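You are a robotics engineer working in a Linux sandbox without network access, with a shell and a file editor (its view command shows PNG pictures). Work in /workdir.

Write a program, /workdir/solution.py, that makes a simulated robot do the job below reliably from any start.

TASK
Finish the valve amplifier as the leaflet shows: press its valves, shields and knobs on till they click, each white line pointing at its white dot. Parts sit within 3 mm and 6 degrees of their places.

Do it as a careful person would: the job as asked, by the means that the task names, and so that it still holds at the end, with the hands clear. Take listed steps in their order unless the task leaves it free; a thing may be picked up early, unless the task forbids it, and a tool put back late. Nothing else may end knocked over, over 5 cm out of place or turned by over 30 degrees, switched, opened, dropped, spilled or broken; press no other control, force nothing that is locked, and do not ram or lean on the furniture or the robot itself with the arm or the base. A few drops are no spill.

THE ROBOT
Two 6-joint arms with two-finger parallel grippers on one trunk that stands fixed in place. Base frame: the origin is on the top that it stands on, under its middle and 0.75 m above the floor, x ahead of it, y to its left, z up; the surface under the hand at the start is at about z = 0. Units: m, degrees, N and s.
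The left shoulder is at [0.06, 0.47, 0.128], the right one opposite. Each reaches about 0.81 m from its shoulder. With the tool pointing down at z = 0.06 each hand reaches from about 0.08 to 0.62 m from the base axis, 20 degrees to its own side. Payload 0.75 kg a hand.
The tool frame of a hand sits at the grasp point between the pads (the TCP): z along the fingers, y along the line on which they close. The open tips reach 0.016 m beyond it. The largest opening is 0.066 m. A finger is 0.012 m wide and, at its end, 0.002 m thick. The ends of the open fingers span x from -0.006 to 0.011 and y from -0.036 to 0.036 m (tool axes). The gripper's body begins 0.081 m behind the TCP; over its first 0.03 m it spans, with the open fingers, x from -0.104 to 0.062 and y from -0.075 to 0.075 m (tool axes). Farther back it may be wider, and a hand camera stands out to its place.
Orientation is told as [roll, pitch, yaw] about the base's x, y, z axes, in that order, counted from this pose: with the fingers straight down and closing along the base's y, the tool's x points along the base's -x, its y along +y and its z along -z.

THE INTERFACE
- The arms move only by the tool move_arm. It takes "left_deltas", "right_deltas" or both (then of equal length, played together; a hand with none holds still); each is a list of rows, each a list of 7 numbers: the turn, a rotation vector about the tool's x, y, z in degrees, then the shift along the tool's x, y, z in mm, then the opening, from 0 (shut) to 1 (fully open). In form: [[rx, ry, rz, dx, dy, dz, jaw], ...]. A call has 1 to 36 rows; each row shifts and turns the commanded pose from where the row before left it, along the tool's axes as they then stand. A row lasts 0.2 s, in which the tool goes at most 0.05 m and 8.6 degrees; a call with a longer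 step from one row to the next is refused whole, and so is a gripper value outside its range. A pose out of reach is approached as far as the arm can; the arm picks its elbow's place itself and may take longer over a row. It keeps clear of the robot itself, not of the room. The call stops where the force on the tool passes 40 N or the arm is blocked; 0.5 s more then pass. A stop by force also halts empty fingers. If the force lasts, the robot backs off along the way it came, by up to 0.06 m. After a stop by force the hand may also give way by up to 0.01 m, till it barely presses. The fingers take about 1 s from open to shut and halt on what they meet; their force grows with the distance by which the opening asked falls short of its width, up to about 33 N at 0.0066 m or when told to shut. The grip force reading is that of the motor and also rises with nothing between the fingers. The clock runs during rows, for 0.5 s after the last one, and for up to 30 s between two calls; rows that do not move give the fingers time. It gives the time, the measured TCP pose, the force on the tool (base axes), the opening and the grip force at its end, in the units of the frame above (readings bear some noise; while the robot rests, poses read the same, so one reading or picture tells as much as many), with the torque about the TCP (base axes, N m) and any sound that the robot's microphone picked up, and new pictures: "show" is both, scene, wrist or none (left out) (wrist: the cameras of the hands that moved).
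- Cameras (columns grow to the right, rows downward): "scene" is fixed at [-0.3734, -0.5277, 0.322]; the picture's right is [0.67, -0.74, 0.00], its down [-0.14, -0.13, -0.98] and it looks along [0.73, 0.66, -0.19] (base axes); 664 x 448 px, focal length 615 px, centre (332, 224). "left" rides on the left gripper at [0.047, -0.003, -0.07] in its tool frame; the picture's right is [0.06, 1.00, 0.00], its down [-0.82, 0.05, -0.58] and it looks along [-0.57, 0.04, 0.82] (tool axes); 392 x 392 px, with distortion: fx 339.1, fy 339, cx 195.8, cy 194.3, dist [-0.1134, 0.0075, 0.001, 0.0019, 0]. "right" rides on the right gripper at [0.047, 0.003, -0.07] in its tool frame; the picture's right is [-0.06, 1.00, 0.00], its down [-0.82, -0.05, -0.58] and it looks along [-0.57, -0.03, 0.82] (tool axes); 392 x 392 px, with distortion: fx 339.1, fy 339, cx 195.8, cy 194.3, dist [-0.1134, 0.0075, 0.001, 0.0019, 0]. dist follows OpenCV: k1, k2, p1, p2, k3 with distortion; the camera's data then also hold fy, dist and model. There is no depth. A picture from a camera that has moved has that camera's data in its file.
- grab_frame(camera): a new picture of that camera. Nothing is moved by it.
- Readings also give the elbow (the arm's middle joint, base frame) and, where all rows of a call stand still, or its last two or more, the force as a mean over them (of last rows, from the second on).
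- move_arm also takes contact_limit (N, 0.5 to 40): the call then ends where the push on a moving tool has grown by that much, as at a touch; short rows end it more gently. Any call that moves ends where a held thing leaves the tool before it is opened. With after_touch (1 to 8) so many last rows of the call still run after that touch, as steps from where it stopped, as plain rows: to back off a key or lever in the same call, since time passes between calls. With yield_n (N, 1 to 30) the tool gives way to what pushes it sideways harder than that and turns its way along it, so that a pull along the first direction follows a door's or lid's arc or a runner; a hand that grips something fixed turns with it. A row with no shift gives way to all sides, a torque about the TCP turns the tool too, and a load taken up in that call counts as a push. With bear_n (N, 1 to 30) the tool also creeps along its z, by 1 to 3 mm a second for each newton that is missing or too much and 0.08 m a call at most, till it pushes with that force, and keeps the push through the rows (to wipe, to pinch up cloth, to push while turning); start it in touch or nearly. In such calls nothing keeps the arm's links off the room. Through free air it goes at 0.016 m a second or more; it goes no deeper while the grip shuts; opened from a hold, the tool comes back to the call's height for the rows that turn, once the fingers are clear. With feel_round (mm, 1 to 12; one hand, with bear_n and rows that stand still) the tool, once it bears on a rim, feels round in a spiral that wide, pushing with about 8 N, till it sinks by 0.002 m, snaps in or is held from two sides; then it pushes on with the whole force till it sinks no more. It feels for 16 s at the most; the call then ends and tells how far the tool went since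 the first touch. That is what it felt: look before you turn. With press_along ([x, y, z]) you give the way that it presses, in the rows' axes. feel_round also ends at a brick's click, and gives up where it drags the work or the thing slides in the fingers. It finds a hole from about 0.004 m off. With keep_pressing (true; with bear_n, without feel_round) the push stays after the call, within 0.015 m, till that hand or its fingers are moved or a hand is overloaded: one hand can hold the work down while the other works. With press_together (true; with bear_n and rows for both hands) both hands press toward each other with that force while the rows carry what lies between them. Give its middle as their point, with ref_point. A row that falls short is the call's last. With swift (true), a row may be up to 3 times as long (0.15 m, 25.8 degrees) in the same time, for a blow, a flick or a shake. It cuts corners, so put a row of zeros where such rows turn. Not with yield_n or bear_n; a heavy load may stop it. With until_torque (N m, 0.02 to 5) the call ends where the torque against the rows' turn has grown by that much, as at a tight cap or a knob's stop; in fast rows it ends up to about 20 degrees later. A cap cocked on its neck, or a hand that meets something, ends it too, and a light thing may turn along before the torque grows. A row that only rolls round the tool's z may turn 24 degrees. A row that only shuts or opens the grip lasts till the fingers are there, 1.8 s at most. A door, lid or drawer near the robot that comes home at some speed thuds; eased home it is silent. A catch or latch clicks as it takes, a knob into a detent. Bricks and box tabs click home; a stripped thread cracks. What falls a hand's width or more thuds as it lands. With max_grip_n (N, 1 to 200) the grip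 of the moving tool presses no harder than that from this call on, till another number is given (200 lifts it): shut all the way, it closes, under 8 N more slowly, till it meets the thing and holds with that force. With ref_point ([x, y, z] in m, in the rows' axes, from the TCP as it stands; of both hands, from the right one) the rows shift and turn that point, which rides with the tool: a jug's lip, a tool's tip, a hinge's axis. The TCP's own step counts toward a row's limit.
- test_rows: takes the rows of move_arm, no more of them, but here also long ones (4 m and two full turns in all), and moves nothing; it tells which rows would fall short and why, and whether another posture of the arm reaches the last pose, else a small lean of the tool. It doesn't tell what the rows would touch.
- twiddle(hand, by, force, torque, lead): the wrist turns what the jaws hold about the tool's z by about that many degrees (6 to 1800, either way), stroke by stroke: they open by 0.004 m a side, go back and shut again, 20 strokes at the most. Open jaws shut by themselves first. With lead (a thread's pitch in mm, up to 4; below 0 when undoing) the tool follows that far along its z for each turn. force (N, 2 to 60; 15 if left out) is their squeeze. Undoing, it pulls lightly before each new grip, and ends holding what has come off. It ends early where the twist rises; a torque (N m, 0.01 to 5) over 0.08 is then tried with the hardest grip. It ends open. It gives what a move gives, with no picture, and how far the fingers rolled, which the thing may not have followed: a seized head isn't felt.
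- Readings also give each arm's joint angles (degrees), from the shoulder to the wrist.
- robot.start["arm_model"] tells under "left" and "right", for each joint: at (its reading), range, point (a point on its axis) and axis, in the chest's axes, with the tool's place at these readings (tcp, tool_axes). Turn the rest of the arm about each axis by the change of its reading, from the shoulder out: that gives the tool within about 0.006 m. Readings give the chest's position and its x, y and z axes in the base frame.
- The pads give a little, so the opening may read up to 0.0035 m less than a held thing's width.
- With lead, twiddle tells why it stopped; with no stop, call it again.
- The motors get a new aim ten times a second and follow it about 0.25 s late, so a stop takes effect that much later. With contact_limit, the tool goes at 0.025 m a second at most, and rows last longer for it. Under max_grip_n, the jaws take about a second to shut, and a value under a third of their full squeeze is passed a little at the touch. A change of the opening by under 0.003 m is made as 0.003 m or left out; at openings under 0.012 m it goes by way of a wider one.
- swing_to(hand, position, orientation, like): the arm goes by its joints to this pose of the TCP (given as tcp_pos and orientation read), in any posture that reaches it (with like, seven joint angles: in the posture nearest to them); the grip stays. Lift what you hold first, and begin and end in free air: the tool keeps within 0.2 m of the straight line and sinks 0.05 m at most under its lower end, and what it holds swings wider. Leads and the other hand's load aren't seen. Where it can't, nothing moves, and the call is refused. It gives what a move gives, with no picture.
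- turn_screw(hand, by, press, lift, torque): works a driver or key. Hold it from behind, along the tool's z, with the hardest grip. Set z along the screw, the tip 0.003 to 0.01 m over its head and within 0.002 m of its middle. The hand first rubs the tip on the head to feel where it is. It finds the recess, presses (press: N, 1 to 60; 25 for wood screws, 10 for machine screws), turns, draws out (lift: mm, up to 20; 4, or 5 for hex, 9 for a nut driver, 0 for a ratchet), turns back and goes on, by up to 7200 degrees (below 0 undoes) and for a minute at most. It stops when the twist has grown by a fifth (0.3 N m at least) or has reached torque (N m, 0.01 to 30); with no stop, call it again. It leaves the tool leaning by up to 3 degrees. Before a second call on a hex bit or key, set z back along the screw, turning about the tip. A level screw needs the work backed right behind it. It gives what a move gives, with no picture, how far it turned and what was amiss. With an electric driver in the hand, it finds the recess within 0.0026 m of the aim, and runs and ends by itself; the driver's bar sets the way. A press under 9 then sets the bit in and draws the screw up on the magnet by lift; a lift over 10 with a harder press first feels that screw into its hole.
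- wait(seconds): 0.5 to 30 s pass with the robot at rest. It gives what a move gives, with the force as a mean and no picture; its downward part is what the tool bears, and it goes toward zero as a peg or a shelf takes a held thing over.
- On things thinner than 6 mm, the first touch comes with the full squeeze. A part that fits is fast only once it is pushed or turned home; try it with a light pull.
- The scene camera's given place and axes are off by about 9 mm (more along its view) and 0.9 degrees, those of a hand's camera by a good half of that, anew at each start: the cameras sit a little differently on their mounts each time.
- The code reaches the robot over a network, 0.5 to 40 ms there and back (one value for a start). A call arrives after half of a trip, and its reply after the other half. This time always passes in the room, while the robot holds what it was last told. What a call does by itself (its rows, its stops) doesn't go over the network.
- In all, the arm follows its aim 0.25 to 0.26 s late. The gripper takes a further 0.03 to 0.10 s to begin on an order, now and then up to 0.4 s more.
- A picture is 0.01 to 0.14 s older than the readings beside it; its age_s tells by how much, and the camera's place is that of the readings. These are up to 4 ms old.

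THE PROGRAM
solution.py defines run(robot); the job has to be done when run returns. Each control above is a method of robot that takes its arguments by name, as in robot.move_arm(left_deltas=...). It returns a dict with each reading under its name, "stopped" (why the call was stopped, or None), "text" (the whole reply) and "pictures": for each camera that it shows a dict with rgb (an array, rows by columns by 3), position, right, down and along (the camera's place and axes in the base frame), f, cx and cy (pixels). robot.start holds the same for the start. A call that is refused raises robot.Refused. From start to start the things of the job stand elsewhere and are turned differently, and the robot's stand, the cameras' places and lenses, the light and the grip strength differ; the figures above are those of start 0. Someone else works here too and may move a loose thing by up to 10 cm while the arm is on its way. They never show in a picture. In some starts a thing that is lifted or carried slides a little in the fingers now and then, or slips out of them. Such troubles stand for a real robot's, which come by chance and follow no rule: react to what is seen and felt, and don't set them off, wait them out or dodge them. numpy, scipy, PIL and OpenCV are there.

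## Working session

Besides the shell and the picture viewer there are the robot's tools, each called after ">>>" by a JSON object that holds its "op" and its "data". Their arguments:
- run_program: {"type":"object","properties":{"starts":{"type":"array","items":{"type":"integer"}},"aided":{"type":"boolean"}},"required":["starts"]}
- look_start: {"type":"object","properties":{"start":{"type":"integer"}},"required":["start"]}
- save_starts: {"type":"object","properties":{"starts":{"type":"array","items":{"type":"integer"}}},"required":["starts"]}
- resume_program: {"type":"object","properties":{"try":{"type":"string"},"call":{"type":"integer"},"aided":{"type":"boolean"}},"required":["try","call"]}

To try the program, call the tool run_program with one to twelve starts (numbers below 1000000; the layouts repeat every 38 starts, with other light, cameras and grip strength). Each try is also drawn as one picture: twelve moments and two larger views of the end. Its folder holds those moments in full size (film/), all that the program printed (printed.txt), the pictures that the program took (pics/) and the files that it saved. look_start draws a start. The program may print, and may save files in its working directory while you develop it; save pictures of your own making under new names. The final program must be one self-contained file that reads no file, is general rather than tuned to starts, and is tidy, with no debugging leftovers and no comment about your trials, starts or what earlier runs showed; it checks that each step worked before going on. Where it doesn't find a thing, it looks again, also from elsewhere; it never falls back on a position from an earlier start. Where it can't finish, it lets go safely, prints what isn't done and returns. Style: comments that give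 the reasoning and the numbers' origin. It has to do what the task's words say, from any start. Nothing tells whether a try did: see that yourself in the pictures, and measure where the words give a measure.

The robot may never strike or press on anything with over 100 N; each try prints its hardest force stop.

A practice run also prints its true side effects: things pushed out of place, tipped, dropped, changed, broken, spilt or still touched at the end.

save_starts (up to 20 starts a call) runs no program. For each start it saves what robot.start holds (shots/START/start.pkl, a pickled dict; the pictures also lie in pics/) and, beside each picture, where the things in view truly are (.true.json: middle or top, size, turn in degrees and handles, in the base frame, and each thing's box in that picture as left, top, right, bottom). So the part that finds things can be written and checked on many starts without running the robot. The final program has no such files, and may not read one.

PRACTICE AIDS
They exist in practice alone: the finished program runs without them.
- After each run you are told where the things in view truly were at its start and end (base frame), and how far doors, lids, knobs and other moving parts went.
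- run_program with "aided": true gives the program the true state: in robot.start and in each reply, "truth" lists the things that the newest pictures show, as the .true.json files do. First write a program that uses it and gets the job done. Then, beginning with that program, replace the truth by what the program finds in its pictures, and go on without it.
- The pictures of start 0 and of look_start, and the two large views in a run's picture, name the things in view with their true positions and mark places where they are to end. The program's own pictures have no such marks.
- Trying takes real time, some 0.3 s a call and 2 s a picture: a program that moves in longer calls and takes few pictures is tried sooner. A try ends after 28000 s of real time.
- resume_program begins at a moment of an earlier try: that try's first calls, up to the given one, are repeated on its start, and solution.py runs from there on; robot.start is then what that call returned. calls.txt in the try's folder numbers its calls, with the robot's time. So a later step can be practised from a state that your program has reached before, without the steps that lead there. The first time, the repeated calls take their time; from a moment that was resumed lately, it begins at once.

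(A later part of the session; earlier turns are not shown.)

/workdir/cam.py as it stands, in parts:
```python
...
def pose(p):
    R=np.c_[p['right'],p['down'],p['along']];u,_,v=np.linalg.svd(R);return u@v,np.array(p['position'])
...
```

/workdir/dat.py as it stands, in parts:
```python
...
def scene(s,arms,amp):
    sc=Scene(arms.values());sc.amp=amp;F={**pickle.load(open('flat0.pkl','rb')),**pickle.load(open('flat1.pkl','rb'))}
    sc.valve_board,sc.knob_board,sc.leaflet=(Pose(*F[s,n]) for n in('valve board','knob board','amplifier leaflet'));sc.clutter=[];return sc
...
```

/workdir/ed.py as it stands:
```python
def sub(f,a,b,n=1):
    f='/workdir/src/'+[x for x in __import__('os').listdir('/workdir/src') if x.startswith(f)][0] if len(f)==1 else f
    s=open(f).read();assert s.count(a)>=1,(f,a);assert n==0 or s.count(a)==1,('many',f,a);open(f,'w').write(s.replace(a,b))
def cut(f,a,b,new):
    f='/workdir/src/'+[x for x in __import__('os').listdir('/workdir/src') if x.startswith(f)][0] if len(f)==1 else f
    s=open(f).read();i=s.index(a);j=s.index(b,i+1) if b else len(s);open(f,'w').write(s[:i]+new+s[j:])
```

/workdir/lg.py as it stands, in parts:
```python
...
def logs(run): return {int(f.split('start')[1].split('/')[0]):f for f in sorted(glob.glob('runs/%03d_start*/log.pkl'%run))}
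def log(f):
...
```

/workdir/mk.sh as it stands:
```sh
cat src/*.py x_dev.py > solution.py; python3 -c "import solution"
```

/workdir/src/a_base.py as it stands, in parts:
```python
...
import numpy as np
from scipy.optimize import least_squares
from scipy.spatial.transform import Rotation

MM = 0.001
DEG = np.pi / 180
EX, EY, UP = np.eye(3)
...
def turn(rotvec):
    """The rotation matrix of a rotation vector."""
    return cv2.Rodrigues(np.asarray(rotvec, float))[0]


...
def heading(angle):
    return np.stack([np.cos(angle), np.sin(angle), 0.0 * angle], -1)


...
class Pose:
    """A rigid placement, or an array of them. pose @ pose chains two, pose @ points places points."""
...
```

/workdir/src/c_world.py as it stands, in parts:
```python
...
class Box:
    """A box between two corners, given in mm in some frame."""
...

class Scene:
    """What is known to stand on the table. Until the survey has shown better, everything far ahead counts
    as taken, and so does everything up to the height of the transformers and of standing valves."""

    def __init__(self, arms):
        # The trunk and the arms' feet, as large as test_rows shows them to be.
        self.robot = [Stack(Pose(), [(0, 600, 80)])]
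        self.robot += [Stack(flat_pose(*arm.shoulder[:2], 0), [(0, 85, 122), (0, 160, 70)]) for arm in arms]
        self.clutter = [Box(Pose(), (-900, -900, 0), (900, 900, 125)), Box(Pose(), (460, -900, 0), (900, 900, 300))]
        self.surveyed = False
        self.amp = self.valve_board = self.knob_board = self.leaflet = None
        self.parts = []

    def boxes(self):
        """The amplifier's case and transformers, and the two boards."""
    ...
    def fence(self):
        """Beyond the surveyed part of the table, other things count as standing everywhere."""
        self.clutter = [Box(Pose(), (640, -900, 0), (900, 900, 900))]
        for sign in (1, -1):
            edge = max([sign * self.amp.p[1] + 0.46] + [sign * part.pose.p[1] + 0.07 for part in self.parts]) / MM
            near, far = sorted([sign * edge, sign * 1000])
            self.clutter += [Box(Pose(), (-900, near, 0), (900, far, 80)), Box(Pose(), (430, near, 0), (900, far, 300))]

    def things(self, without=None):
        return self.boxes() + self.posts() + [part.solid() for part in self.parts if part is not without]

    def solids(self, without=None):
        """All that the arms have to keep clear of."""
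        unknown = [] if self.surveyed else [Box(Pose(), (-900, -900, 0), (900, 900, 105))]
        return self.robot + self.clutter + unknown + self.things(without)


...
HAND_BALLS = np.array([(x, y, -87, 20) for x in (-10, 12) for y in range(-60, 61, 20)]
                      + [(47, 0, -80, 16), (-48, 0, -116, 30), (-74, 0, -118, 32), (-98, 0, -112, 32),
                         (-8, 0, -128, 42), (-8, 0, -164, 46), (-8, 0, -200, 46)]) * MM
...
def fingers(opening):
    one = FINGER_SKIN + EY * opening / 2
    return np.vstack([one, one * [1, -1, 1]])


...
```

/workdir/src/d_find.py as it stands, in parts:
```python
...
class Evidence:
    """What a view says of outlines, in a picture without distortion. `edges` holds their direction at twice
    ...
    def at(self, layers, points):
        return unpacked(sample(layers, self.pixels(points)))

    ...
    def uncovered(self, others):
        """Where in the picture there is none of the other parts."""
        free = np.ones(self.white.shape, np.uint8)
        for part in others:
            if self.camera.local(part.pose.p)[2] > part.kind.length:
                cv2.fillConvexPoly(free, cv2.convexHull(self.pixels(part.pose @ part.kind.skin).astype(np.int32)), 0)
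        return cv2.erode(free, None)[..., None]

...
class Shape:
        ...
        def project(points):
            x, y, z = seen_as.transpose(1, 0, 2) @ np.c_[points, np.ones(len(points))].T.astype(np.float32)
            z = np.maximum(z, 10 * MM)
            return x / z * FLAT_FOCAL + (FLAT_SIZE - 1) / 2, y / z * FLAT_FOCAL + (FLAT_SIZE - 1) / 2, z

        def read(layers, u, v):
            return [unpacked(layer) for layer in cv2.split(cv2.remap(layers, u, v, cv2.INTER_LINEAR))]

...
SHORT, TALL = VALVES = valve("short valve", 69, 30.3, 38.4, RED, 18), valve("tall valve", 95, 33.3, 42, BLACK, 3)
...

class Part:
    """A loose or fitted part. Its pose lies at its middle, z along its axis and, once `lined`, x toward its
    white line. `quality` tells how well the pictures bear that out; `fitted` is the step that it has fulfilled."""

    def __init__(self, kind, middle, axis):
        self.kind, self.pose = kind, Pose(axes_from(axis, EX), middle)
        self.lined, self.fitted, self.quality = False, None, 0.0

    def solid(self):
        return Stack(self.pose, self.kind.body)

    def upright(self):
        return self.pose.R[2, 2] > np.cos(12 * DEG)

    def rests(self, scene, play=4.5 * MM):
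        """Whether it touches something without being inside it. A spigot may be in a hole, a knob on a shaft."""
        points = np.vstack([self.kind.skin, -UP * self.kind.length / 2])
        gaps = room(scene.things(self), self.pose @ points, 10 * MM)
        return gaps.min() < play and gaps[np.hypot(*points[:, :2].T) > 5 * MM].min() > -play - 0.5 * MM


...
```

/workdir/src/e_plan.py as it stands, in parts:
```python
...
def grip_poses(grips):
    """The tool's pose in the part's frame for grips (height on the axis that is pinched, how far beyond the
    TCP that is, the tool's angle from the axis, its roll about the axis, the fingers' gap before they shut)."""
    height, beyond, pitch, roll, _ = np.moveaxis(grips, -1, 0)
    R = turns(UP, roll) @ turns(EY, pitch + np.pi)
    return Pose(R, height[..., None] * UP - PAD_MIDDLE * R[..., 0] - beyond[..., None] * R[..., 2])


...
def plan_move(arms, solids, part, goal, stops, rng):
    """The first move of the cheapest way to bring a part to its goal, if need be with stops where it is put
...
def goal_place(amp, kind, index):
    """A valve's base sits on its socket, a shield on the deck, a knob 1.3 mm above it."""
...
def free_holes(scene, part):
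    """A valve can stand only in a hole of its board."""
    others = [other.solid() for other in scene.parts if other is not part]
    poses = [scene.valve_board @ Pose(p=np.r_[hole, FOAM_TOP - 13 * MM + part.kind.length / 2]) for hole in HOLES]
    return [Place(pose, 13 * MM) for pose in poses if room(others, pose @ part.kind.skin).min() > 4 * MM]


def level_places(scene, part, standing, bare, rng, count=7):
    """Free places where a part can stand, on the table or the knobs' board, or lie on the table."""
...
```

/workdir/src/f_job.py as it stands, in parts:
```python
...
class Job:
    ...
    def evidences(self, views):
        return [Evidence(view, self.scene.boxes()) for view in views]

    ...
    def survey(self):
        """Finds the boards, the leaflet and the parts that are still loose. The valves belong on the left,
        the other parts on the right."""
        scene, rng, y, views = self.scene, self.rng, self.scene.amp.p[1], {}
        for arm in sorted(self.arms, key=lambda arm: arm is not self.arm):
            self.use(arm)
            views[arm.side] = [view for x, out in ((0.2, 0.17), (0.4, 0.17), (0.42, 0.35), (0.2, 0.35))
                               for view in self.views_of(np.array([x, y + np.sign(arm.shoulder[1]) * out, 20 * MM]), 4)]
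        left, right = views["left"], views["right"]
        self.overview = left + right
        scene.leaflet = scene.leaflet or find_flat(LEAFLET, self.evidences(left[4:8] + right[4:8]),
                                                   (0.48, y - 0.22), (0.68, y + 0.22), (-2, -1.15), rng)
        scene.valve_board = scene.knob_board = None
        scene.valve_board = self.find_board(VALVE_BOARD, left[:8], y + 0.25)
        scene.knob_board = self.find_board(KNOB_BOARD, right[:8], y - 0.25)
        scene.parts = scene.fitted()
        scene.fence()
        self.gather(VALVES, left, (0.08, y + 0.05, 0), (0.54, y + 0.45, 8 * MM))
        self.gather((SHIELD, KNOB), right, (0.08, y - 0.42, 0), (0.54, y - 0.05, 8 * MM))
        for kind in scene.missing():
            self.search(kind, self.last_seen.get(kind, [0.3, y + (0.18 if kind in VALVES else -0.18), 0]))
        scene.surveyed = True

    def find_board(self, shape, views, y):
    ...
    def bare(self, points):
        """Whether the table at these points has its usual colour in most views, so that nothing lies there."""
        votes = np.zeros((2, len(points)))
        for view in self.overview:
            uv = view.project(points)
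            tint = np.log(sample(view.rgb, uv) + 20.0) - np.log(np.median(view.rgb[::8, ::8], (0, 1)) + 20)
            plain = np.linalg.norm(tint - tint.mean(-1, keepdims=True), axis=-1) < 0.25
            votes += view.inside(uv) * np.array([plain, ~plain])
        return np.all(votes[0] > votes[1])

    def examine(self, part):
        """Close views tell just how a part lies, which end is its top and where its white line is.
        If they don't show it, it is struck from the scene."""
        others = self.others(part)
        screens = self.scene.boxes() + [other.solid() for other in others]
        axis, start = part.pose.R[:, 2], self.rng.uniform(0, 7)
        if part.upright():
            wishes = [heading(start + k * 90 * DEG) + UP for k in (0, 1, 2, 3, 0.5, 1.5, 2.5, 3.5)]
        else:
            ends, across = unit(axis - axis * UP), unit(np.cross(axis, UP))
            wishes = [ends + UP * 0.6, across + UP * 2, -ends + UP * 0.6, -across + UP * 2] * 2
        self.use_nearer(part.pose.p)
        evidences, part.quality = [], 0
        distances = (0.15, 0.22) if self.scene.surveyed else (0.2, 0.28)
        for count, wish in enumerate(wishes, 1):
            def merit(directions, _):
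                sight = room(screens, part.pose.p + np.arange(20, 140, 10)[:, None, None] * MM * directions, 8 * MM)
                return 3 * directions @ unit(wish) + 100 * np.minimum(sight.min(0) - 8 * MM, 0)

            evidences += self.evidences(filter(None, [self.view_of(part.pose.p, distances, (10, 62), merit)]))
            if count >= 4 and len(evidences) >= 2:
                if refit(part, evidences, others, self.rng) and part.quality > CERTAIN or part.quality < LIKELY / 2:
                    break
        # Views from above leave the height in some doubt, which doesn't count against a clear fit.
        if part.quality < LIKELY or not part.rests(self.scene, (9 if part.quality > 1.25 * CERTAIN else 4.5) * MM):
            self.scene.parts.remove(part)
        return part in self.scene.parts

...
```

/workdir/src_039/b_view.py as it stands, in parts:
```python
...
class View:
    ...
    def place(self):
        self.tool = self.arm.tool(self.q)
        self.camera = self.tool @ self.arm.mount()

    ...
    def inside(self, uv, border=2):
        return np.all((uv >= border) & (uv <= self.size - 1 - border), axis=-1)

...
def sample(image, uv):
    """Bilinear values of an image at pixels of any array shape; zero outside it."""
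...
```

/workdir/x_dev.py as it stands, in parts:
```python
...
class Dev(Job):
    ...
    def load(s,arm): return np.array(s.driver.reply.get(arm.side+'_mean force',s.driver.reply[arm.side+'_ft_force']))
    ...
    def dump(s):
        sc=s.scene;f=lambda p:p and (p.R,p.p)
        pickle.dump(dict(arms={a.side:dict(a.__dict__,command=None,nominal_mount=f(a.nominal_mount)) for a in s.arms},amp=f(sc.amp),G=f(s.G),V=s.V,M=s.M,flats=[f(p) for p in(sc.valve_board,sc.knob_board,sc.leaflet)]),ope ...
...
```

View /workdir/v/a.png

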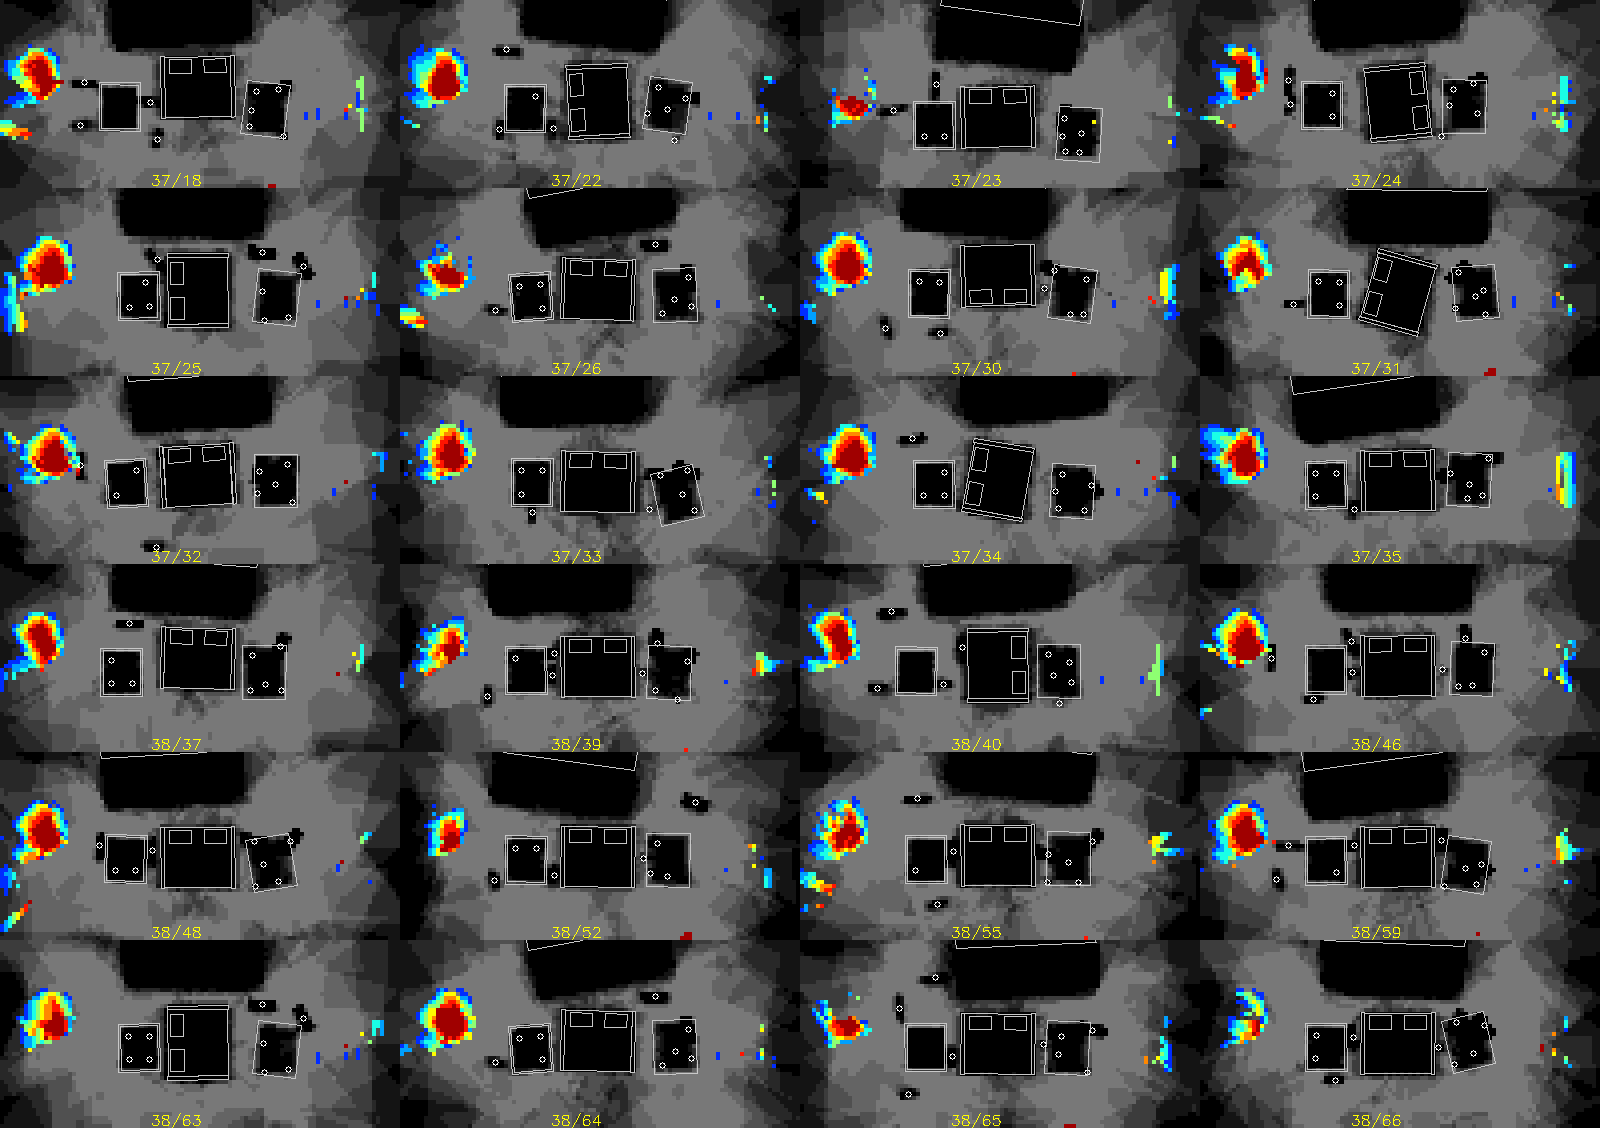

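```bash
cd /workdir && cat > /tmp/e3.py <<'EOF'
import sys
sys.path.insert(0,'/workdir')
from ed import *
sub('a','''from scipy.optimize import least_squares
''','''from scipy import ndimage
from scipy.optimize import least_squares
from scipy.spatial import KDTree
''')
sub('c','''class Scene:
''','''class Heaps:
    """Things that are no part of the job, as the middles of the cells that they fill. Such a thing may be cloth
    that lies right against a part, so the fingers may brush it; the hand's body has to keep out of it."""

    CELL, FAR = 12 * MM, 100 * MM

    def __init__(self, cells=np.zeros((0, 3))):
        self.tree = KDTree(cells)

    def distance(self, points):
        return np.clip(self.tree.query(points, distance_upper_bound=self.FAR)[0] - self.CELL / 2, 1 * MM, self.FAR)


class Scene:
''')
sub('c','''        self.surveyed = False
''','''        self.heaps, self.surveyed = Heaps(), False
''')
sub('c','''        unknown = [] if self.surveyed else [Box(Pose(), (-900, -900, 0), (900, 900, 105))]
        return self.robot + self.clutter + unknown + self.things(without)
''','''        unknown = self.heaps if self.surveyed else Box(Pose(), (-900, -900, 0), (900, 900, 105))
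        return self.robot + self.clutter + [unknown] + self.things(without)
''')
sub('d','''class Part:
''','''def coloured(views, points):
    """For each view, whether the points show another hue than the table, which fills most of a camera's pictures."""
    table = {arm: np.median([view.rgb[::8, ::8] for view in views if view.arm is arm], (0, 1, 2))
             for arm in {view.arm for view in views}}
    tints = np.log([(sample(view.rgb, view.project(points)) + 20.0) / (table[view.arm] + 20) for view in views])
    return np.linalg.norm(tints - tints.mean(-1, keepdims=True), axis=-1) > 0.25


def find_heaps(evidences, scene):
    """Space is taken where hardly any view shows the table through it. Views in which a known thing lies in
    line tell nothing, and lumps of under 40 cells are chance."""
    y, step = scene.amp.p[1], Heaps.CELL
    cells = np.moveaxis(np.mgrid[0.06:0.62:step, y - 0.6:y + 0.6:step, 1.5 * step:105 * MM:step], 0, -1)
    telling = np.array([evidence.at(evidence.depth * evidence.uncovered(scene.parts), cells)[..., 0] > 8
                        for evidence in evidences])
    other = coloured([evidence.view for evidence in evidences], cells)
    lumps, _ = ndimage.label((telling & other).sum(0) >= 3 + 3 * (telling & ~other).sum(0))
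    return Heaps(cells[(lumps > 0) & (np.bincount(lumps.ravel())[lumps] >= 40)])


class Part:
''')
sub('f','''        scene.surveyed = True
''','''        scene.heaps, scene.surveyed = find_heaps(self.evidences(self.overview), scene), True
''')
cut('f','''        votes = np.zeros((2, len(points)))
        for view in self.overview:''','''    def examine(self, part):''','''        shown = np.array([view.inside(view.project(points)) for view in self.overview])
        return np.all(2 * (shown & coloured(self.overview, points)).sum(0) < shown.sum(0))

''')
sub('f','''        screens = self.scene.boxes() + [other.solid() for other in others]
''','''        screens = self.scene.boxes() + [self.scene.heaps] + [other.solid() for other in others]
''')
EOF
python3 /tmp/e3.py; grep -n -A6 "def bare" src/f_job.py; sh mk.sh; cat > t60.py <<'EOF'
# carving of foreign things
exec(open('lg.py').read())
import sys,time
CELL=12*MM
T=[]
for run in map(int,sys.argv[1:]):
  for s,f in logs(run).items():
    arms,sc,V=log(f);S=[v for v in V if v.tag=='survey'][:32];sc.parts=next((v.parts for v in V[S[-1].n:] if len(v.parts)==9),V[-1].parts)
    t0=time.time();E=[Evidence(v,sc.boxes()) for v in S];h=find_heaps(E,sc);y=sc.amp.p[1]
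    H=np.zeros((47,101))
    for x,yy,z in h.tree.data: i,j=round((x-.06)/CELL),round((yy-y+.6)/CELL);H[i,j]=max(H[i,j],z)
    im=cv2.applyColorMap((H/.105*255).astype(np.uint8),cv2.COLORMAP_JET);im[H==0]=60
    im=cv2.resize(im[::-1,::-1],None,fx=4,fy=4,interpolation=cv2.INTER_NEAREST)
    px=lambda p:(int(im.shape[1]-((p[1]-y+.6)/CELL+.5)*4),int(im.shape[0]-((p[0]-.06)/CELL+.5)*4))
    for p in sc.parts: cv2.circle(im,px(p.pose.p),3,(255,255,255),1)
    for b in sc.boxes(): cv2.polylines(im,[np.array([px(b.pose@(b.half*c)) for c in([1,1,1],[1,-1,1],[-1,-1,1],[-1,1,1])])],True,(200,200,200),1)
    cv2.putText(im,'%d/%d'%(run,s),(150,185),0,.6,(0,255,255),1);T.append(cv2.resize(im,(268,125),interpolation=cv2.INTER_AREA));print(run,s,h.tree.n,'%.0f'%(min(h.distance(p.pose@p.kind.skin).min() for p in sc.parts)/MM))
while len(T)%6:T.append(T[0]*0)
cv2.imwrite('v/a.png',np.vstack([np.hstack(T[i:i+6]) for i in range(0,len(T),6)]))
EOF
export OMP_NUM_THREADS=1 OPENBLAS_NUM_THREADS=1; time python3 t60.py 35 36 37 38 | tr '\n' ';'
```

```text
294:    def bare(self, points):
295-        """Whether the table at these points has its usual colour in most views, so that nothing lies there."""
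296-        shown = np.array([view.inside(view.project(points)) for view in self.overview])
297-        return np.all(2 * (shown & coloured(self.overview, points)).sum(0) < shown.sum(0))
298-
299-    def examine(self, part):
300-        """Close views tell just how a part lies, which end is its top and where its white line is.
35 10 713 81;35 13 333 100;35 17 398 100;35 19 587 100;35 2 446 60;35 27 714 78;35 28 286 100;35 29 311 100;35 36 584 27;35 5 540 75;35 7 666 85;35 8 840 1;36 11 367 100;36 15 620 100;36 16 438 100;36 18 738 19;36 2 363 60;36 20 523 100;36 21 543 16;36 3 620 71;36 4 224 100;36 6 485 32;36 8 817 1;36 9 266 100;37 18 693 16;37 22 751 76;37 23 277 18;37 24 493 58;37 25 803 100;37 26 481 79;37 30 855 100;37 31 570 81;37 32 633 1;37 33 671 100;37 34 768 64;37 35 835 100;38 37 588 100;38 39 443 100;38 40 611 63;38 46 770 1;38 48 700 82;38 52 363 100;38 55 666 100;38 59 741 14;38 63 602 100;38 64 751 72;38 65 327 78;38 66 254 100;
real	2m36.284s
user	2m34.914s
sys	0m4.447s
```

View /workdir/v/a.png

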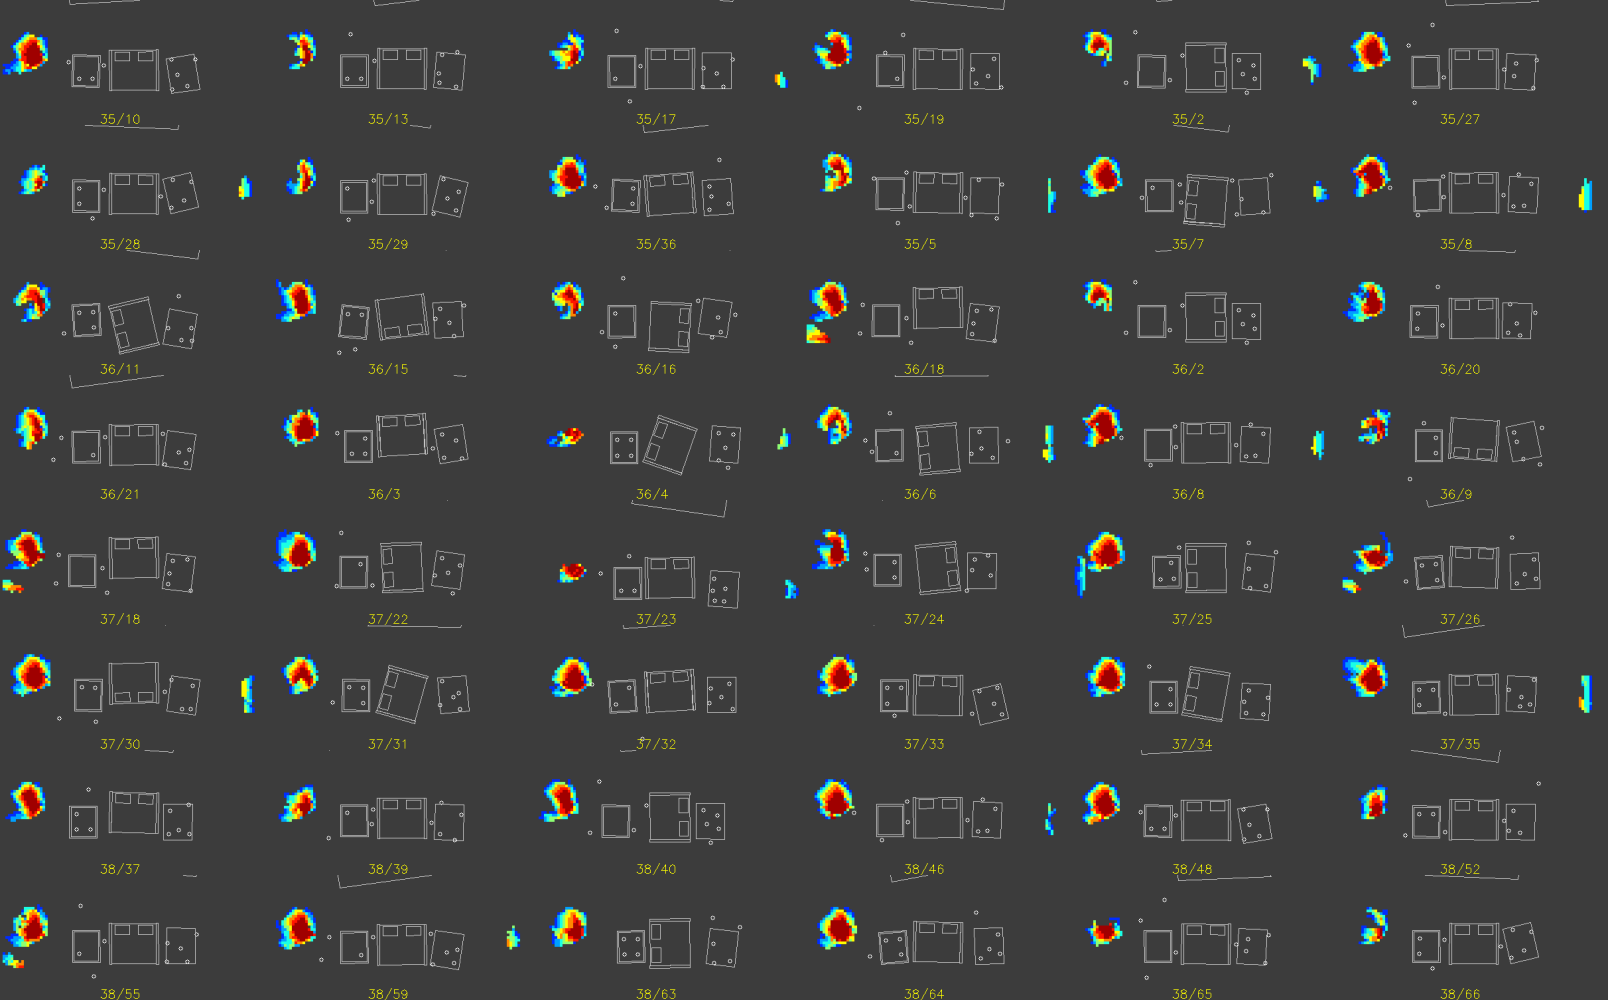

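```bash
cd /workdir && cat > t61.py <<'EOF'
exec(open('lg.py').read())
T=[]
for run,s in((38,66),(37,23),(35,13),(36,9)):
    arms,sc,V=log(logs(run)[s]);S=[v for v in V if v.tag=='survey' and v.arm.side=='left'][:16];tab=np.median([v.rgb[::8,::8] for v in S],(0,1,2))
    for v in S[8:12]+S[12:16]:
        t=np.log((v.rgb+20.)/(tab+20));m=(np.linalg.norm(t-t.mean(-1,keepdims=True),axis=-1)>.25).astype(np.uint8);im=v.rgb[...,::-1].copy()
        cv2.drawContours(im,cv2.findContours(m,cv2.RETR_LIST,cv2.CHAIN_APPROX_NONE)[0],-1,(0,255,0),2);T.append(cv2.resize(im,(196,196),interpolation=cv2.INTER_AREA))
cv2.imwrite('v/a.png',np.vstack([np.hstack(T[i:i+8]) for i in range(0,len(T),8)]))
EOF
python3 t61.py
```

```text
(no output)
```

View /workdir/v/a.png

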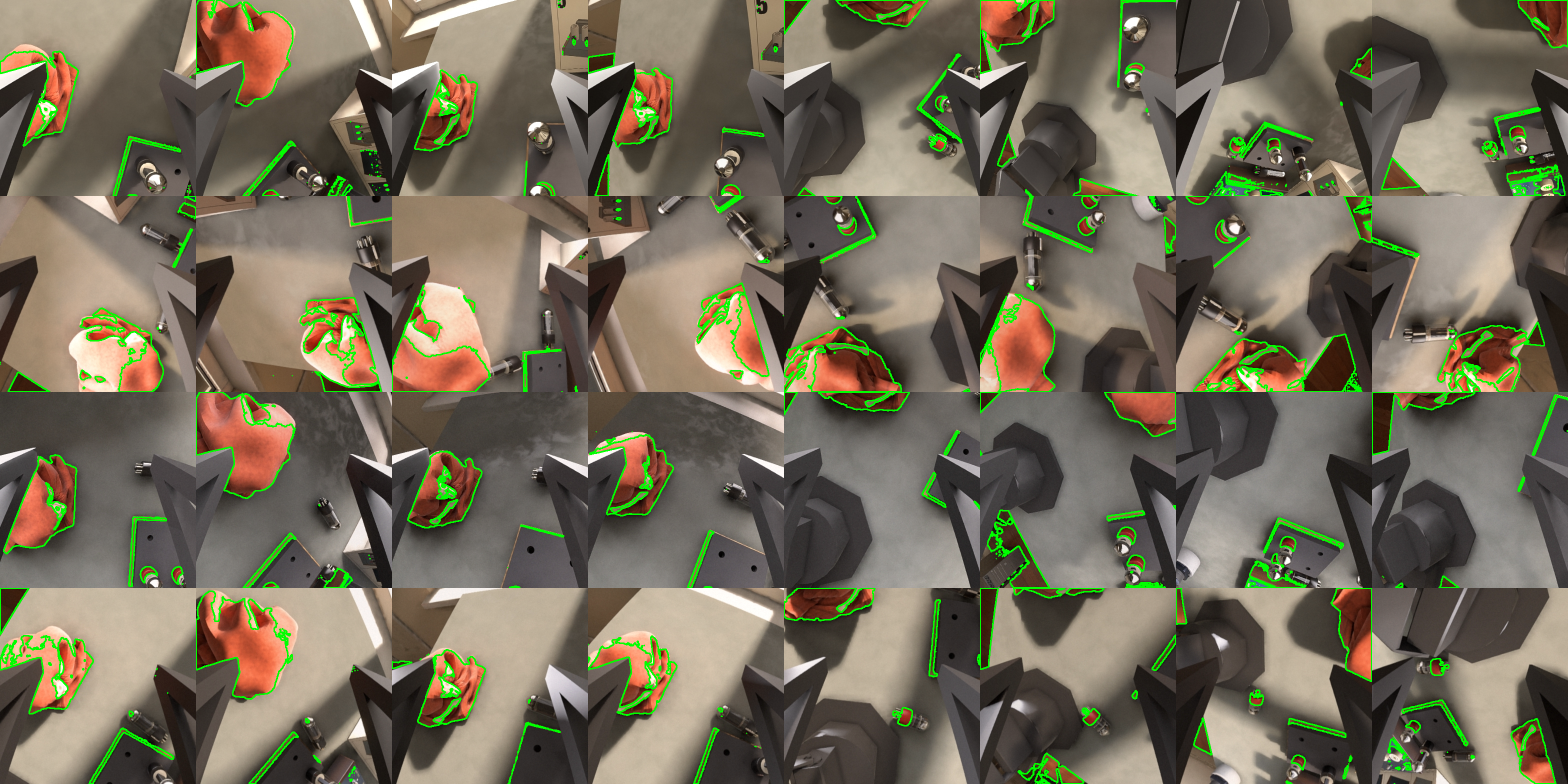

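```bash
cd /workdir && cat > t62.py <<'EOF'
exec(open('lg.py').read())
import sys
out={}
for run in (35,36,37,38):
  for s,f in logs(run).items():
    arms,sc,V=log(f);S=[v for v in V if v.tag=='survey'][:32];sc.parts=next((v.parts for v in V[S[-1].n:] if len(v.parts)==9),V[-1].parts)
    E=[Evidence(v,sc.boxes()) for v in S];y,step=sc.amp.p[1],.012
    cells=np.moveaxis(np.mgrid[0.06:0.62:step,y-0.6:y+0.6:step,1.5*step:105*MM:step],0,-1)
    tel=np.array([e.at(e.depth*e.uncovered(sc.parts),cells)[...,0]>8 for e in E])
    rgb=np.array([sample(v.rgb,v.project(cells)) for v in S]);tab={a:np.median([v.rgb[::8,::8] for v in S if v.arm is a],(0,1,2)) for a in arms.values()}
    t=np.log((rgb+20.)/(np.array([tab[v.arm] for v in S])[:,None,None,None]+20));t=np.linalg.norm(t-t.mean(-1,keepdims=True),axis=-1)
    out[run,s]=(tel,rgb.max(-1),(t*200).clip(0,255).astype(np.uint8),y,sc.valve_board.p[1])
pickle.dump(out,open('/tmp/carve.pkl','wb'))
EOF
export OMP_NUM_THREADS=1; python3 t62.py; cat > t63.py <<'EOF'
import pickle,numpy as np
from scipy import ndimage
D=pickle.load(open('/tmp/carve.pkl','rb'))
for thr,blow,a,b in[(.25,256,3,3),(.25,235,3,3),(.25,220,3,3),(.25,220,2,2),(.25,220,2,3),(.2,220,2,2),(.2,220,3,2),(.2,235,2,2),(.25,220,2,1.5),(.25,235,2,1.5),(.25,235,2,1),(.25,200,2,2)]:
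    N=[];F=[];near=[]
    for k,(tel,mx,t,y,yb) in D.items():
        o=tel&(t>thr*200);p=tel&~o&(mx<blow);L,_=ndimage.label(o.sum(0)>=a+b*p.sum(0));m=(L>0)&(np.bincount(L.ravel())[L]>=40)
        Y=y-.6+np.arange(m.shape[1])*.012;X=.06+np.arange(m.shape[0])*.012
        N.append(m[(X>.27)&(X<.5)][:,Y>yb+.12].sum());F.append(m[:,(Y<yb+.1)&(Y>y-.33)].sum())
    print(thr,blow,a,b,np.percentile(N,[0,10,25,50,90]).round(),'false',[(k,int(f)) for k,f in zip(D,F) if f])
EOF
python3 t63.py
```

```text
0.25 256 3 3 [170. 293. 365. 586. 742.] false []
0.25 235 3 3 [262. 357. 438. 611. 751.] false []
0.25 220 3 3 [269. 357. 445. 615. 753.] false []
0.25 220 2 2 [ 474.  583.  683.  840. 1000.] false []
0.25 220 2 3 [465. 563. 658. 776. 946.] false []
0.2 220 2 2 [ 563.  621.  781.  913. 1112.] false []
0.2 220 3 2 [301. 412. 520. 689. 848.] false []
0.2 235 2 2 [ 555.  621.  774.  897. 1103.] false []
0.25 220 2 1.5 [ 475.  584.  692.  856. 1008.] false []
0.25 235 2 1.5 [ 469.  584.  685.  855. 1006.] false []
0.25 235 2 1 [ 547.  645.  782.  942. 1106.] false []
0.25 200 2 2 [ 477.  584.  711.  848. 1008.] false []
```

```bash
cd /workdir && sed -i 's/^for thr,blow,a,b in.*/for thr,blow,a,b in[(.25,256,2,2),(.25,256,2,1),(.2,256,2,1),(.2,256,2,2),(.25,235,2,2),(.18,256,2,1),(.15,256,2,1)]:/' t63.py && python3 t63.py
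```

```text
0.25 256 2 2 [331. 493. 604. 796. 967.] false []
0.25 256 2 1 [ 441.  606.  689.  934. 1104.] false []
0.2 256 2 1 [ 587.  653.  792.  989. 1234.] false []
0.2 256 2 2 [ 449.  534.  697.  853. 1069.] false []
0.25 235 2 2 [468. 582. 678. 836. 999.] false []
0.18 256 2 1 [ 599.  682.  862. 1020. 1338.] false []
0.15 256 2 1 [ 638.  713.  948. 1102. 1383.] false []
```

```bash
cd /workdir && cat > /tmp/e4.py <<'EOF'
import sys
sys.path.insert(0,'/workdir')
from ed import *
sub('d','''    """Space is taken where hardly any view shows the table through it. Views in which a known thing lies in
    line tell nothing, and lumps of under 40 cells are chance."""''','''    """Space is taken where most views, by two or more, show something other than the table. Views in which
    a known thing lies in line tell nothing, and lumps of under 40 cells are chance."""''')
sub('d','''ndimage.label((telling & other).sum(0) >= 3 + 3 * (telling & ~other).sum(0))''','''ndimage.label((telling & other).sum(0) >= 2 + (telling & ~other).sum(0))''')
EOF
python3 /tmp/e4.py; sh mk.sh; cat > t64.py <<'EOF'
# planner with and without heaps, for valves near them (also shifted toward them)
exec(open('lg.py').read())
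import sys,time
np.set_printoptions(precision=0,suppress=True,linewidth=200)
rng=np.random.default_rng(0)
def plan(arms,sc,part,step):
    goal=goal_place(sc.amp,*step);stops=[];t0=time.time()
    for level in range(3):
        if level==1: stops=free_holes(sc,part)
        elif level==2: stops+=level_places(sc,part,False,lambda p:True,rng)
        pl=plan_move(arms,sc.solids(part),part,goal,stops,rng)
        if pl.cost<5.5+level*4: break
    return pl,time.time()-t0
for run,s in eval(sys.argv[1]):
    arms,sc,V=log(logs(run)[s]);S=[v for v in V if v.tag=='survey'][:32];sc.parts=next(v.parts for v in V[S[-1].n:] if len(v.parts)==9)
    for a in arms.values(): a.barred=[]
    h=find_heaps([Evidence(v,sc.boxes()) for v in S],sc)
    part=min((p for p in sc.parts if p.kind in VALVES),key=lambda p:h.distance(p.pose@p.kind.skin).min());p0=part.pose
    for trial in range(4):
        if trial:
            for _ in range(3000):
                part.pose=Pose(turn(UP*rng.uniform(0,7))@p0.R,p0.p+heading(rng.uniform(0,7))*rng.uniform(0,.1));pts=part.pose@part.kind.skin
                if .002<h.distance(pts).min()<.012 and min(x.distance(pts).min() for x in sc.robot+sc.things(part))>.003: break
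        sc.fence();o=[]
        for heaps in (Heaps(),h):
            sc.heaps=heaps;pl,t=plan(list(arms.values()),sc,part,(part.kind,0 if part.kind is SHORT else 2))
            if pl.grip is None: o.append('NONE');continue
            tool=part.pose@grip_poses(pl.grip)
            o.append('c%.1f r%.1f h%.0f p%.0f %s body %.0f fing %d (%.0fs)'%(pl.cost,pl.room/MM,(pl.grip[0]+part.kind.length/2)/MM,pl.grip[2]/DEG,'UP' if pl.place.pose.R[2,2]>.9 else 'LIE',(h.distance(tool@HAND_BALLS[:,:3])-HAND_BALLS[:,3]).min()/MM,(h.distance(tool@fingers(.036))<.002).sum(),t))
        print(run,s,part.kind.name,part.pose.p/MM,'gap %.0f'%(h.distance(part.pose@part.kind.skin).min()/MM),' | '.join(o),flush=True)
EOF
export OMP_NUM_THREADS=1 OPENBLAS_NUM_THREADS=1; (python3 t64.py "[(35,8),(36,8),(37,32),(35,36),(36,18)]" > /tmp/o1 2>&1 &) ; python3 t64.py "[(38,46),(37,23),(38,59),(37,18),(36,6)]" > /tmp/o2 2>&1; sleep 20; cat /tmp/o1 /tmp/o2
```

```text
Still running in the background as job /tmp/bash_jobs.1000/775dc826ec51 (pid 6781).
```

```bash
cat /tmp/o1 /tmp/o2
```

```text
35 8 tall valve [334. 531.  16.] gap 1 c6.0 r4.5 h77 p-48 UP body -19 fing 101 (24s) | c16.2 r1.0 h73 p-86 LIE body 2 fing 83 (104s)
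35 8 tall valve [355. 486.  16.] gap 7 c6.3 r4.5 h41 p52 UP body -20 fing 6 (25s) | c11.9 r4.0 h40 p90 LIE body 4 fing 0 (89s)
35 8 tall valve [314. 544.  16.] gap 10 c6.1 r4.7 h71 p40 UP body 18 fing 4 (22s) | c7.1 r3.5 h81 p47 UP body 34 fing 0 (44s)
35 8 tall valve [320. 501.  16.] gap 6 c6.7 r4.3 h29 p48 UP body -25 fing 0 (19s) | c10.8 r4.4 h41 p91 LIE body 7 fing 0 (89s)
36 8 tall valve [334. 531.  16.] gap 1 c6.0 r4.8 h80 p-48 UP body -19 fing 100 (22s) | c12.7 r1.0 h81 p-48 UP body 2 fing 79 (91s)
36 8 tall valve [284. 549.  16.] gap 8 c6.2 r4.4 h77 p43 UP body -26 fing 65 (21s) | c10.6 r3.8 h42 p-89 LIE body 4 fing 0 (89s)
36 8 tall valve [324. 506.  16.] gap 7 c6.1 r4.7 h40 p46 UP body -29 fing 23 (20s) | c14.2 r3.6 h52 p91 LIE body 4 fing 0 (88s)
36 8 tall valve [338. 526.  16.] gap 5 c7.4 r3.7 h53 p60 UP body -19 fing 78 (19s) | c12.2 r4.4 h16 p-118 LIE body 17 fing 0 (82s)
37 32 tall valve [350. 431.  16.] gap 1 c7.3 r4.3 h76 p67 UP body 1 fing 22 (17s) | c8.0 r3.6 h81 p48 UP body 36 fing 0 (16s)
37 32 tall valve [366. 402.  16.] gap 2 c6.1 r4.5 h53 p40 UP body -19 fing 46 (12s) | c11.5 r4.4 h19 p-109 LIE body 16 fing 0 (42s)
37 32 tall valve [285. 466.  16.] gap 11 c11.4 r4.6 h39 p91 LIE body -17 fing 34 (31s) | c14.1 r4.0 h75 p86 LIE body 15 fing 0 (36s)
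38 46 tall valve [334. 531.  16.] gap 1 c5.9 r5.0 h58 p-47 UP body -19 fing 95 (23s) | c15.7 r1.0 h43 p-89 LIE body 1 fing 32 (59s)
38 46 tall valve [356. 487.  16.] gap 8 c6.2 r4.6 h51 p56 UP body -19 fing 11 (21s) | c11.8 r3.9 h39 p90 LIE body 5 fing 0 (55s)
38 46 tall valve [314. 544.  16.] gap 9 c6.0 r4.7 h50 p42 UP body -1 fing 29 (22s) | c6.7 r3.8 h80 p41 UP body 36 fing 0 (26s)
38 46 tall valve [320. 501.  16.] gap 4 c6.6 r4.8 h30 p49 UP body -23 fing 2 (23s) | c10.7 r4.6 h40 p90 LIE body 5 fing 0 (55s)
37 23 tall valve [287. 289.  15.] gap 8 c7.1 r4.4 h54 p42 UP body -32 fing 18 (15s) | c11.0 r4.4 h44 p89 LIE body 13 fing 0 (51s)
37 23 tall valve [381. 296.  15.] gap 7 c7.4 r4.5 h69 p50 UP body -26 fing 36 (13s) | c10.8 r4.5 h39 p91 LIE body 7 fing 0 (58s)
37 23 tall valve [339. 303.  15.] gap 7 c9.1 r4.0 h45 p-68 UP body -13 fing 14 (39s) | c12.2 r3.8 h40 p102 LIE body 15 fing 0 (67s)
37 23 tall valve [227. 339.  15.] gap 7 c8.0 r4.2 h39 p-65 UP body 41 fing 0 (17s) | c8.0 r3.9 h40 p-66 UP body 41 fing 0 (27s)
38 59 tall valve [336. 382.  15.] gap 9 c6.1 r4.5 h46 p41 UP body -36 fing 8 (20s) | c25.7 r3.4 h49 p-129 LIE body 44 fing 0 (44s)
38 59 tall valve [400. 401.  15.] gap 8 c6.5 r4.4 h56 p59 UP body -19 fing 37 (17s) | c11.9 r1.0 h79 p52 UP body 1 fing 25 (45s)
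38 59 tall valve [315. 427.  15.] gap 9 c6.1 r4.6 h42 p-48 UP body -8 fing 33 (18s) | c8.0 r3.2 h81 p41 UP body 34 fing 0 (23s)
38 59 tall valve [412. 401.  15.] gap 10 c7.3 r3.8 h27 p-60 UP body 6 fing 5 (18s) | c8.1 r3.0 h60 p-66 UP body 19 fing 0 (21s)
37 18 tall valve [369. 375.  15.] gap 15 c6.3 r4.5 h39 p43 UP body -34 fing 0 (19s) | c12.8 r3.5 h23 p81 LIE body 5 fing 0 (41s)
37 18 tall valve [396. 409.  15.] gap 9 c7.6 r4.4 h78 p68 UP body -19 fing 58 (17s) | c13.5 r3.7 h19 p91 LIE body 6 fing 0 (43s)
37 18 tall valve [292. 430.  15.] gap 5 c11.8 r4.6 h38 p70 LIE body -15 fing 0 (37s) | c13.1 r3.6 h21 p75 LIE body 4 fing 0 (47s)
```

```bash
cd /workdir && kill -- -$(cat /tmp/bash_jobs.1000/775dc826ec51/pid) 2>/dev/null; pkill -f t64.py; grep -n "examine tall\|plan tall\|closed\|SETB" runs/038_start46/log.txt | cut -c1-170 | head -30; cat t21.py
```

```text
2: 372  55 examine tall valve [385. 291.  15.] n 4 q0.14 f234  e-0.5,0.4,0.3 t90/90 
7: 457  65    pre0.22 [closed w26.3 e-0.3,0.5,0.7 t32/31]
13: 543  75    pre0.24 [closed w28.1 e-0.5,-0.7,-0.5 t0/0 y-2.1]
20: 658  90    pre0.22 [closed w7.8 e-0.4,-1.2,0.2 t90/92]
28: 794 108    pre0.02 [closed w25.9 e-0.6,0.3,0.0 t90/92]
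34: 880 118    pre0.28 [closed w26.3 e-0.2,0.1,-0.9 t0/0 y0.0]
38: 941 127 examine tall valve [334. 531.  16.] n 4 q0.13 f332  e-0.7,-0.3,0.9 t90/91 
40: 964 131 plan tall valve left c6.0 r4.8 h77 b5 p-48 roll275 g7.5 > UP [266. 397.  58.] cpu 147
41:1003 133    pre0.15 [closed w26.6 e0.3,-0.2,0.9 t90/91]
45:1054 141 examine tall valve [265. 396.  57.] n 4 q0.23 f432 l0.59 e0.0,0.4,-0.6 t0/0 y0.8 
46:1054 141 plan tall valve left c0.0 r5.6 h55 b4 p-1 roll180 g7.9 > GOAL [310. 124.  99.] cpu 154
47:1087 143    pre0.21 [closed w27.0 e-0.3,0.2,-0.6 t0/0 y0.8]
51:1154 152 examine tall valve [386. 290.  16.] n 4 q0.15 f438  e0.1,-0.1,0.8 t90/90 
53:1179 156 plan tall valve left c6.8 r4.4 h58 b6 p48 roll270 g5.2 > UP [266. 335.  58.] cpu 179
54:1227 158    pre0.24 [closed w27.0 e0.1,-0.1,0.8 t90/90]
58:1270 166 examine tall valve [265. 336.  57.] n 4 q0.22 f512 l0.46 e0.1,-0.1,-0.9 t0/0 y-1.8 
59:1270 166 plan tall valve left c0.4 r4.6 h80 b2 p-2 roll177 g4.6 > GOAL [310.  75.  99.] cpu 188
60:1306 168    pre0.24 [closed w27.0 e0.3,-0.1,-0.9 t0/0 y-1.8]
66:1418 179    pre0.16 [closed w35.9 e0.7,0.3,-0.2 t0/0]
73:1570 190    pre0.25 [closed w35.9 e-1.4,-0.5,-0.1 t100/100]
79:1674 200    pre0.17 [closed w35.2 e-0.0,0.3,-1.1 t91/90]
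86:1823 211    pre0.37 [closed w20.7 e-0.2,0.2,-0.5 t0/0 y0.1]
93:1938 225    pre0.29 [closed w20.7 e-0.2,0.1,-0.3 t0/0 y-0.6]
100:2067 239    pre0.28 [closed w20.7 e-0.4,0.1,0.4 t87/88]
106:2162 249    pre0.39 [closed w20.4 e1.0,-0.5,0.8 t89/88]
114:2282 263 SETBACK a knob is not where it was
125:3396 452 SETBACK no knob is to be seen
135:3736 513    pre0.15 [closed w20.4 e-0.9,1.1,-0.2 t0/0 y1.9]
import sys
exec(open('lg.py').read())
f=logs(int(sys.argv[1]))[int(sys.argv[2])];arms,sc,V=log(f);ims=[]
for n in map(int,sys.argv[3:]):
    v=V[n-1];im=np.clip(255*(v.rgb/255)**.8,0,255).astype(np.uint8);cv2.putText(im,'%d %s'%(n,v.tag),(4,14),0,.5,(255,255,0),1);ims.append(im)
save(ims,cols=4)
```

```bash
cd /workdir && python3 t21.py 38 46 124 125 126 127 132 133 134 137; sed -n 108,140p runs/038_start46/log.txt | cut -c1-190
```

```text
2202 253   put e0.1,0.2,0.0 t0/0 
2212 254 amp [0.21 0.01]
2234 258 examine knob [417. 375.   8.] n 4 q0.26 f93 l0.58 e-0.7,-0.0,-0.8 t0/0 y1.6 
2234 258 plan knob left c0.2 r4.9 h12 b10 p-0 roll214 g5.8 > GOAL [252.  88.  61.] cpu 289
2282 263 examine knob [426. 374.  -4.] n 4 q-0.31 f3  e-21.7,-57.7,-12.5 t144/0 y59.7 GONE
2282 263    pre-0.36
2282 263 SETBACK a knob is not where it was
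2288 264 amp [0.1  0.03]
2447 296 search
2582 316 examine knob [446. 432.   6.] n 8 q0.21 f5  e-1.1,0.1,-3.4 t165/0 y49.4 GONE
2729 342 examine knob [501.  33.  30.] n 8 q0.13 f26  e248.9,-116.8,-31.3 t87/0 y142.7 GONE
2909 370   STOP ['views_of', 'view_of', 'go'] a pose is out of reach [-52. -63. 138.  -1. 110. -76.] True
3118 404 examine knob [382.  66.  69.] n 8 q0.10 f1  e130.1,-84.0,7.7 t41/0 y-147.4 GONE
3358 446 searched ['knob']
3358 446 survey [1, 1, 1]  MISSING cpu 460
3374 449 knob miss -1.0 -1.0/1.14 -0.5/0.69 -0.9/0.86 e-0.0,-0.0,0.0 t0/0 y1.0
3396 452 knob miss -1.2 -1.4/1.10 -0.3/0.69 -0.4/0.86 e-0.0,-0.0,0.0 t0/0 y1.0
3396 452 SETBACK no knob is to be seen
3401 453 amp [0.45 0.03]
3541 485 search
3645 501 examine knob [447. 432.   8.] n 4 q0.20 f31 l0.37 e-0.7,0.8,-1.1 t0/0 y1.4 
3645 501 searched []
3645 501 survey [1, 1, 1] kno0:0.20  cpu 492
3661 504 knob miss -0.6 -0.6/1.02 -0.4/0.66 -0.7/0.99 e-0.0,-0.0,0.0 t0/0 y1.0
3676 507 knob miss -0.1 0.3/1.02 -0.8/0.58 -0.8/0.91 e-0.0,-0.0,0.0 t0/0 y1.0
3700 511 examine knob [447. 432.   9.] n 4 q0.26 f71 l0.57 e-0.7,0.5,-0.2 t0/0 y1.9 
3700 511 plan knob left c0.2 r5.1 h12 b10 p1 roll59 g5.2 > GOAL [252.  88.  61.] cpu 497
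3736 513    pre0.15 [closed w20.4 e-0.9,1.1,-0.2 t0/0 y1.9]
3768 516    [L-2.0 c1.00 e0.3,-0.1,0.1 t0/0 y2.1] 8:7.1 2:2.7 [L0.1 c0.97 e0.2,-0.0,-0.3 t0/0 y-0.2] F14:12 <snap> F18:16 d[ 0.2 -0.3 -2.2] [pressed w20.4 e0.4,-0.4,0.5 t0/0 y0.1]
3769 517   put e-0.0,-0.0,0.0 t0/0 y0.0 CLICKED
3774 518 amp [0.29 0.04]
3791 521 knob miss -0.7 -0.5/1.01 -0.8/1.02 -0.7/0.68 e-0.0,-0.0,0.0 t0/0 y0.0
3798 521 END 0 sync [0.21 0.74 1.  ] [1.17 0.8  1.  ]
```

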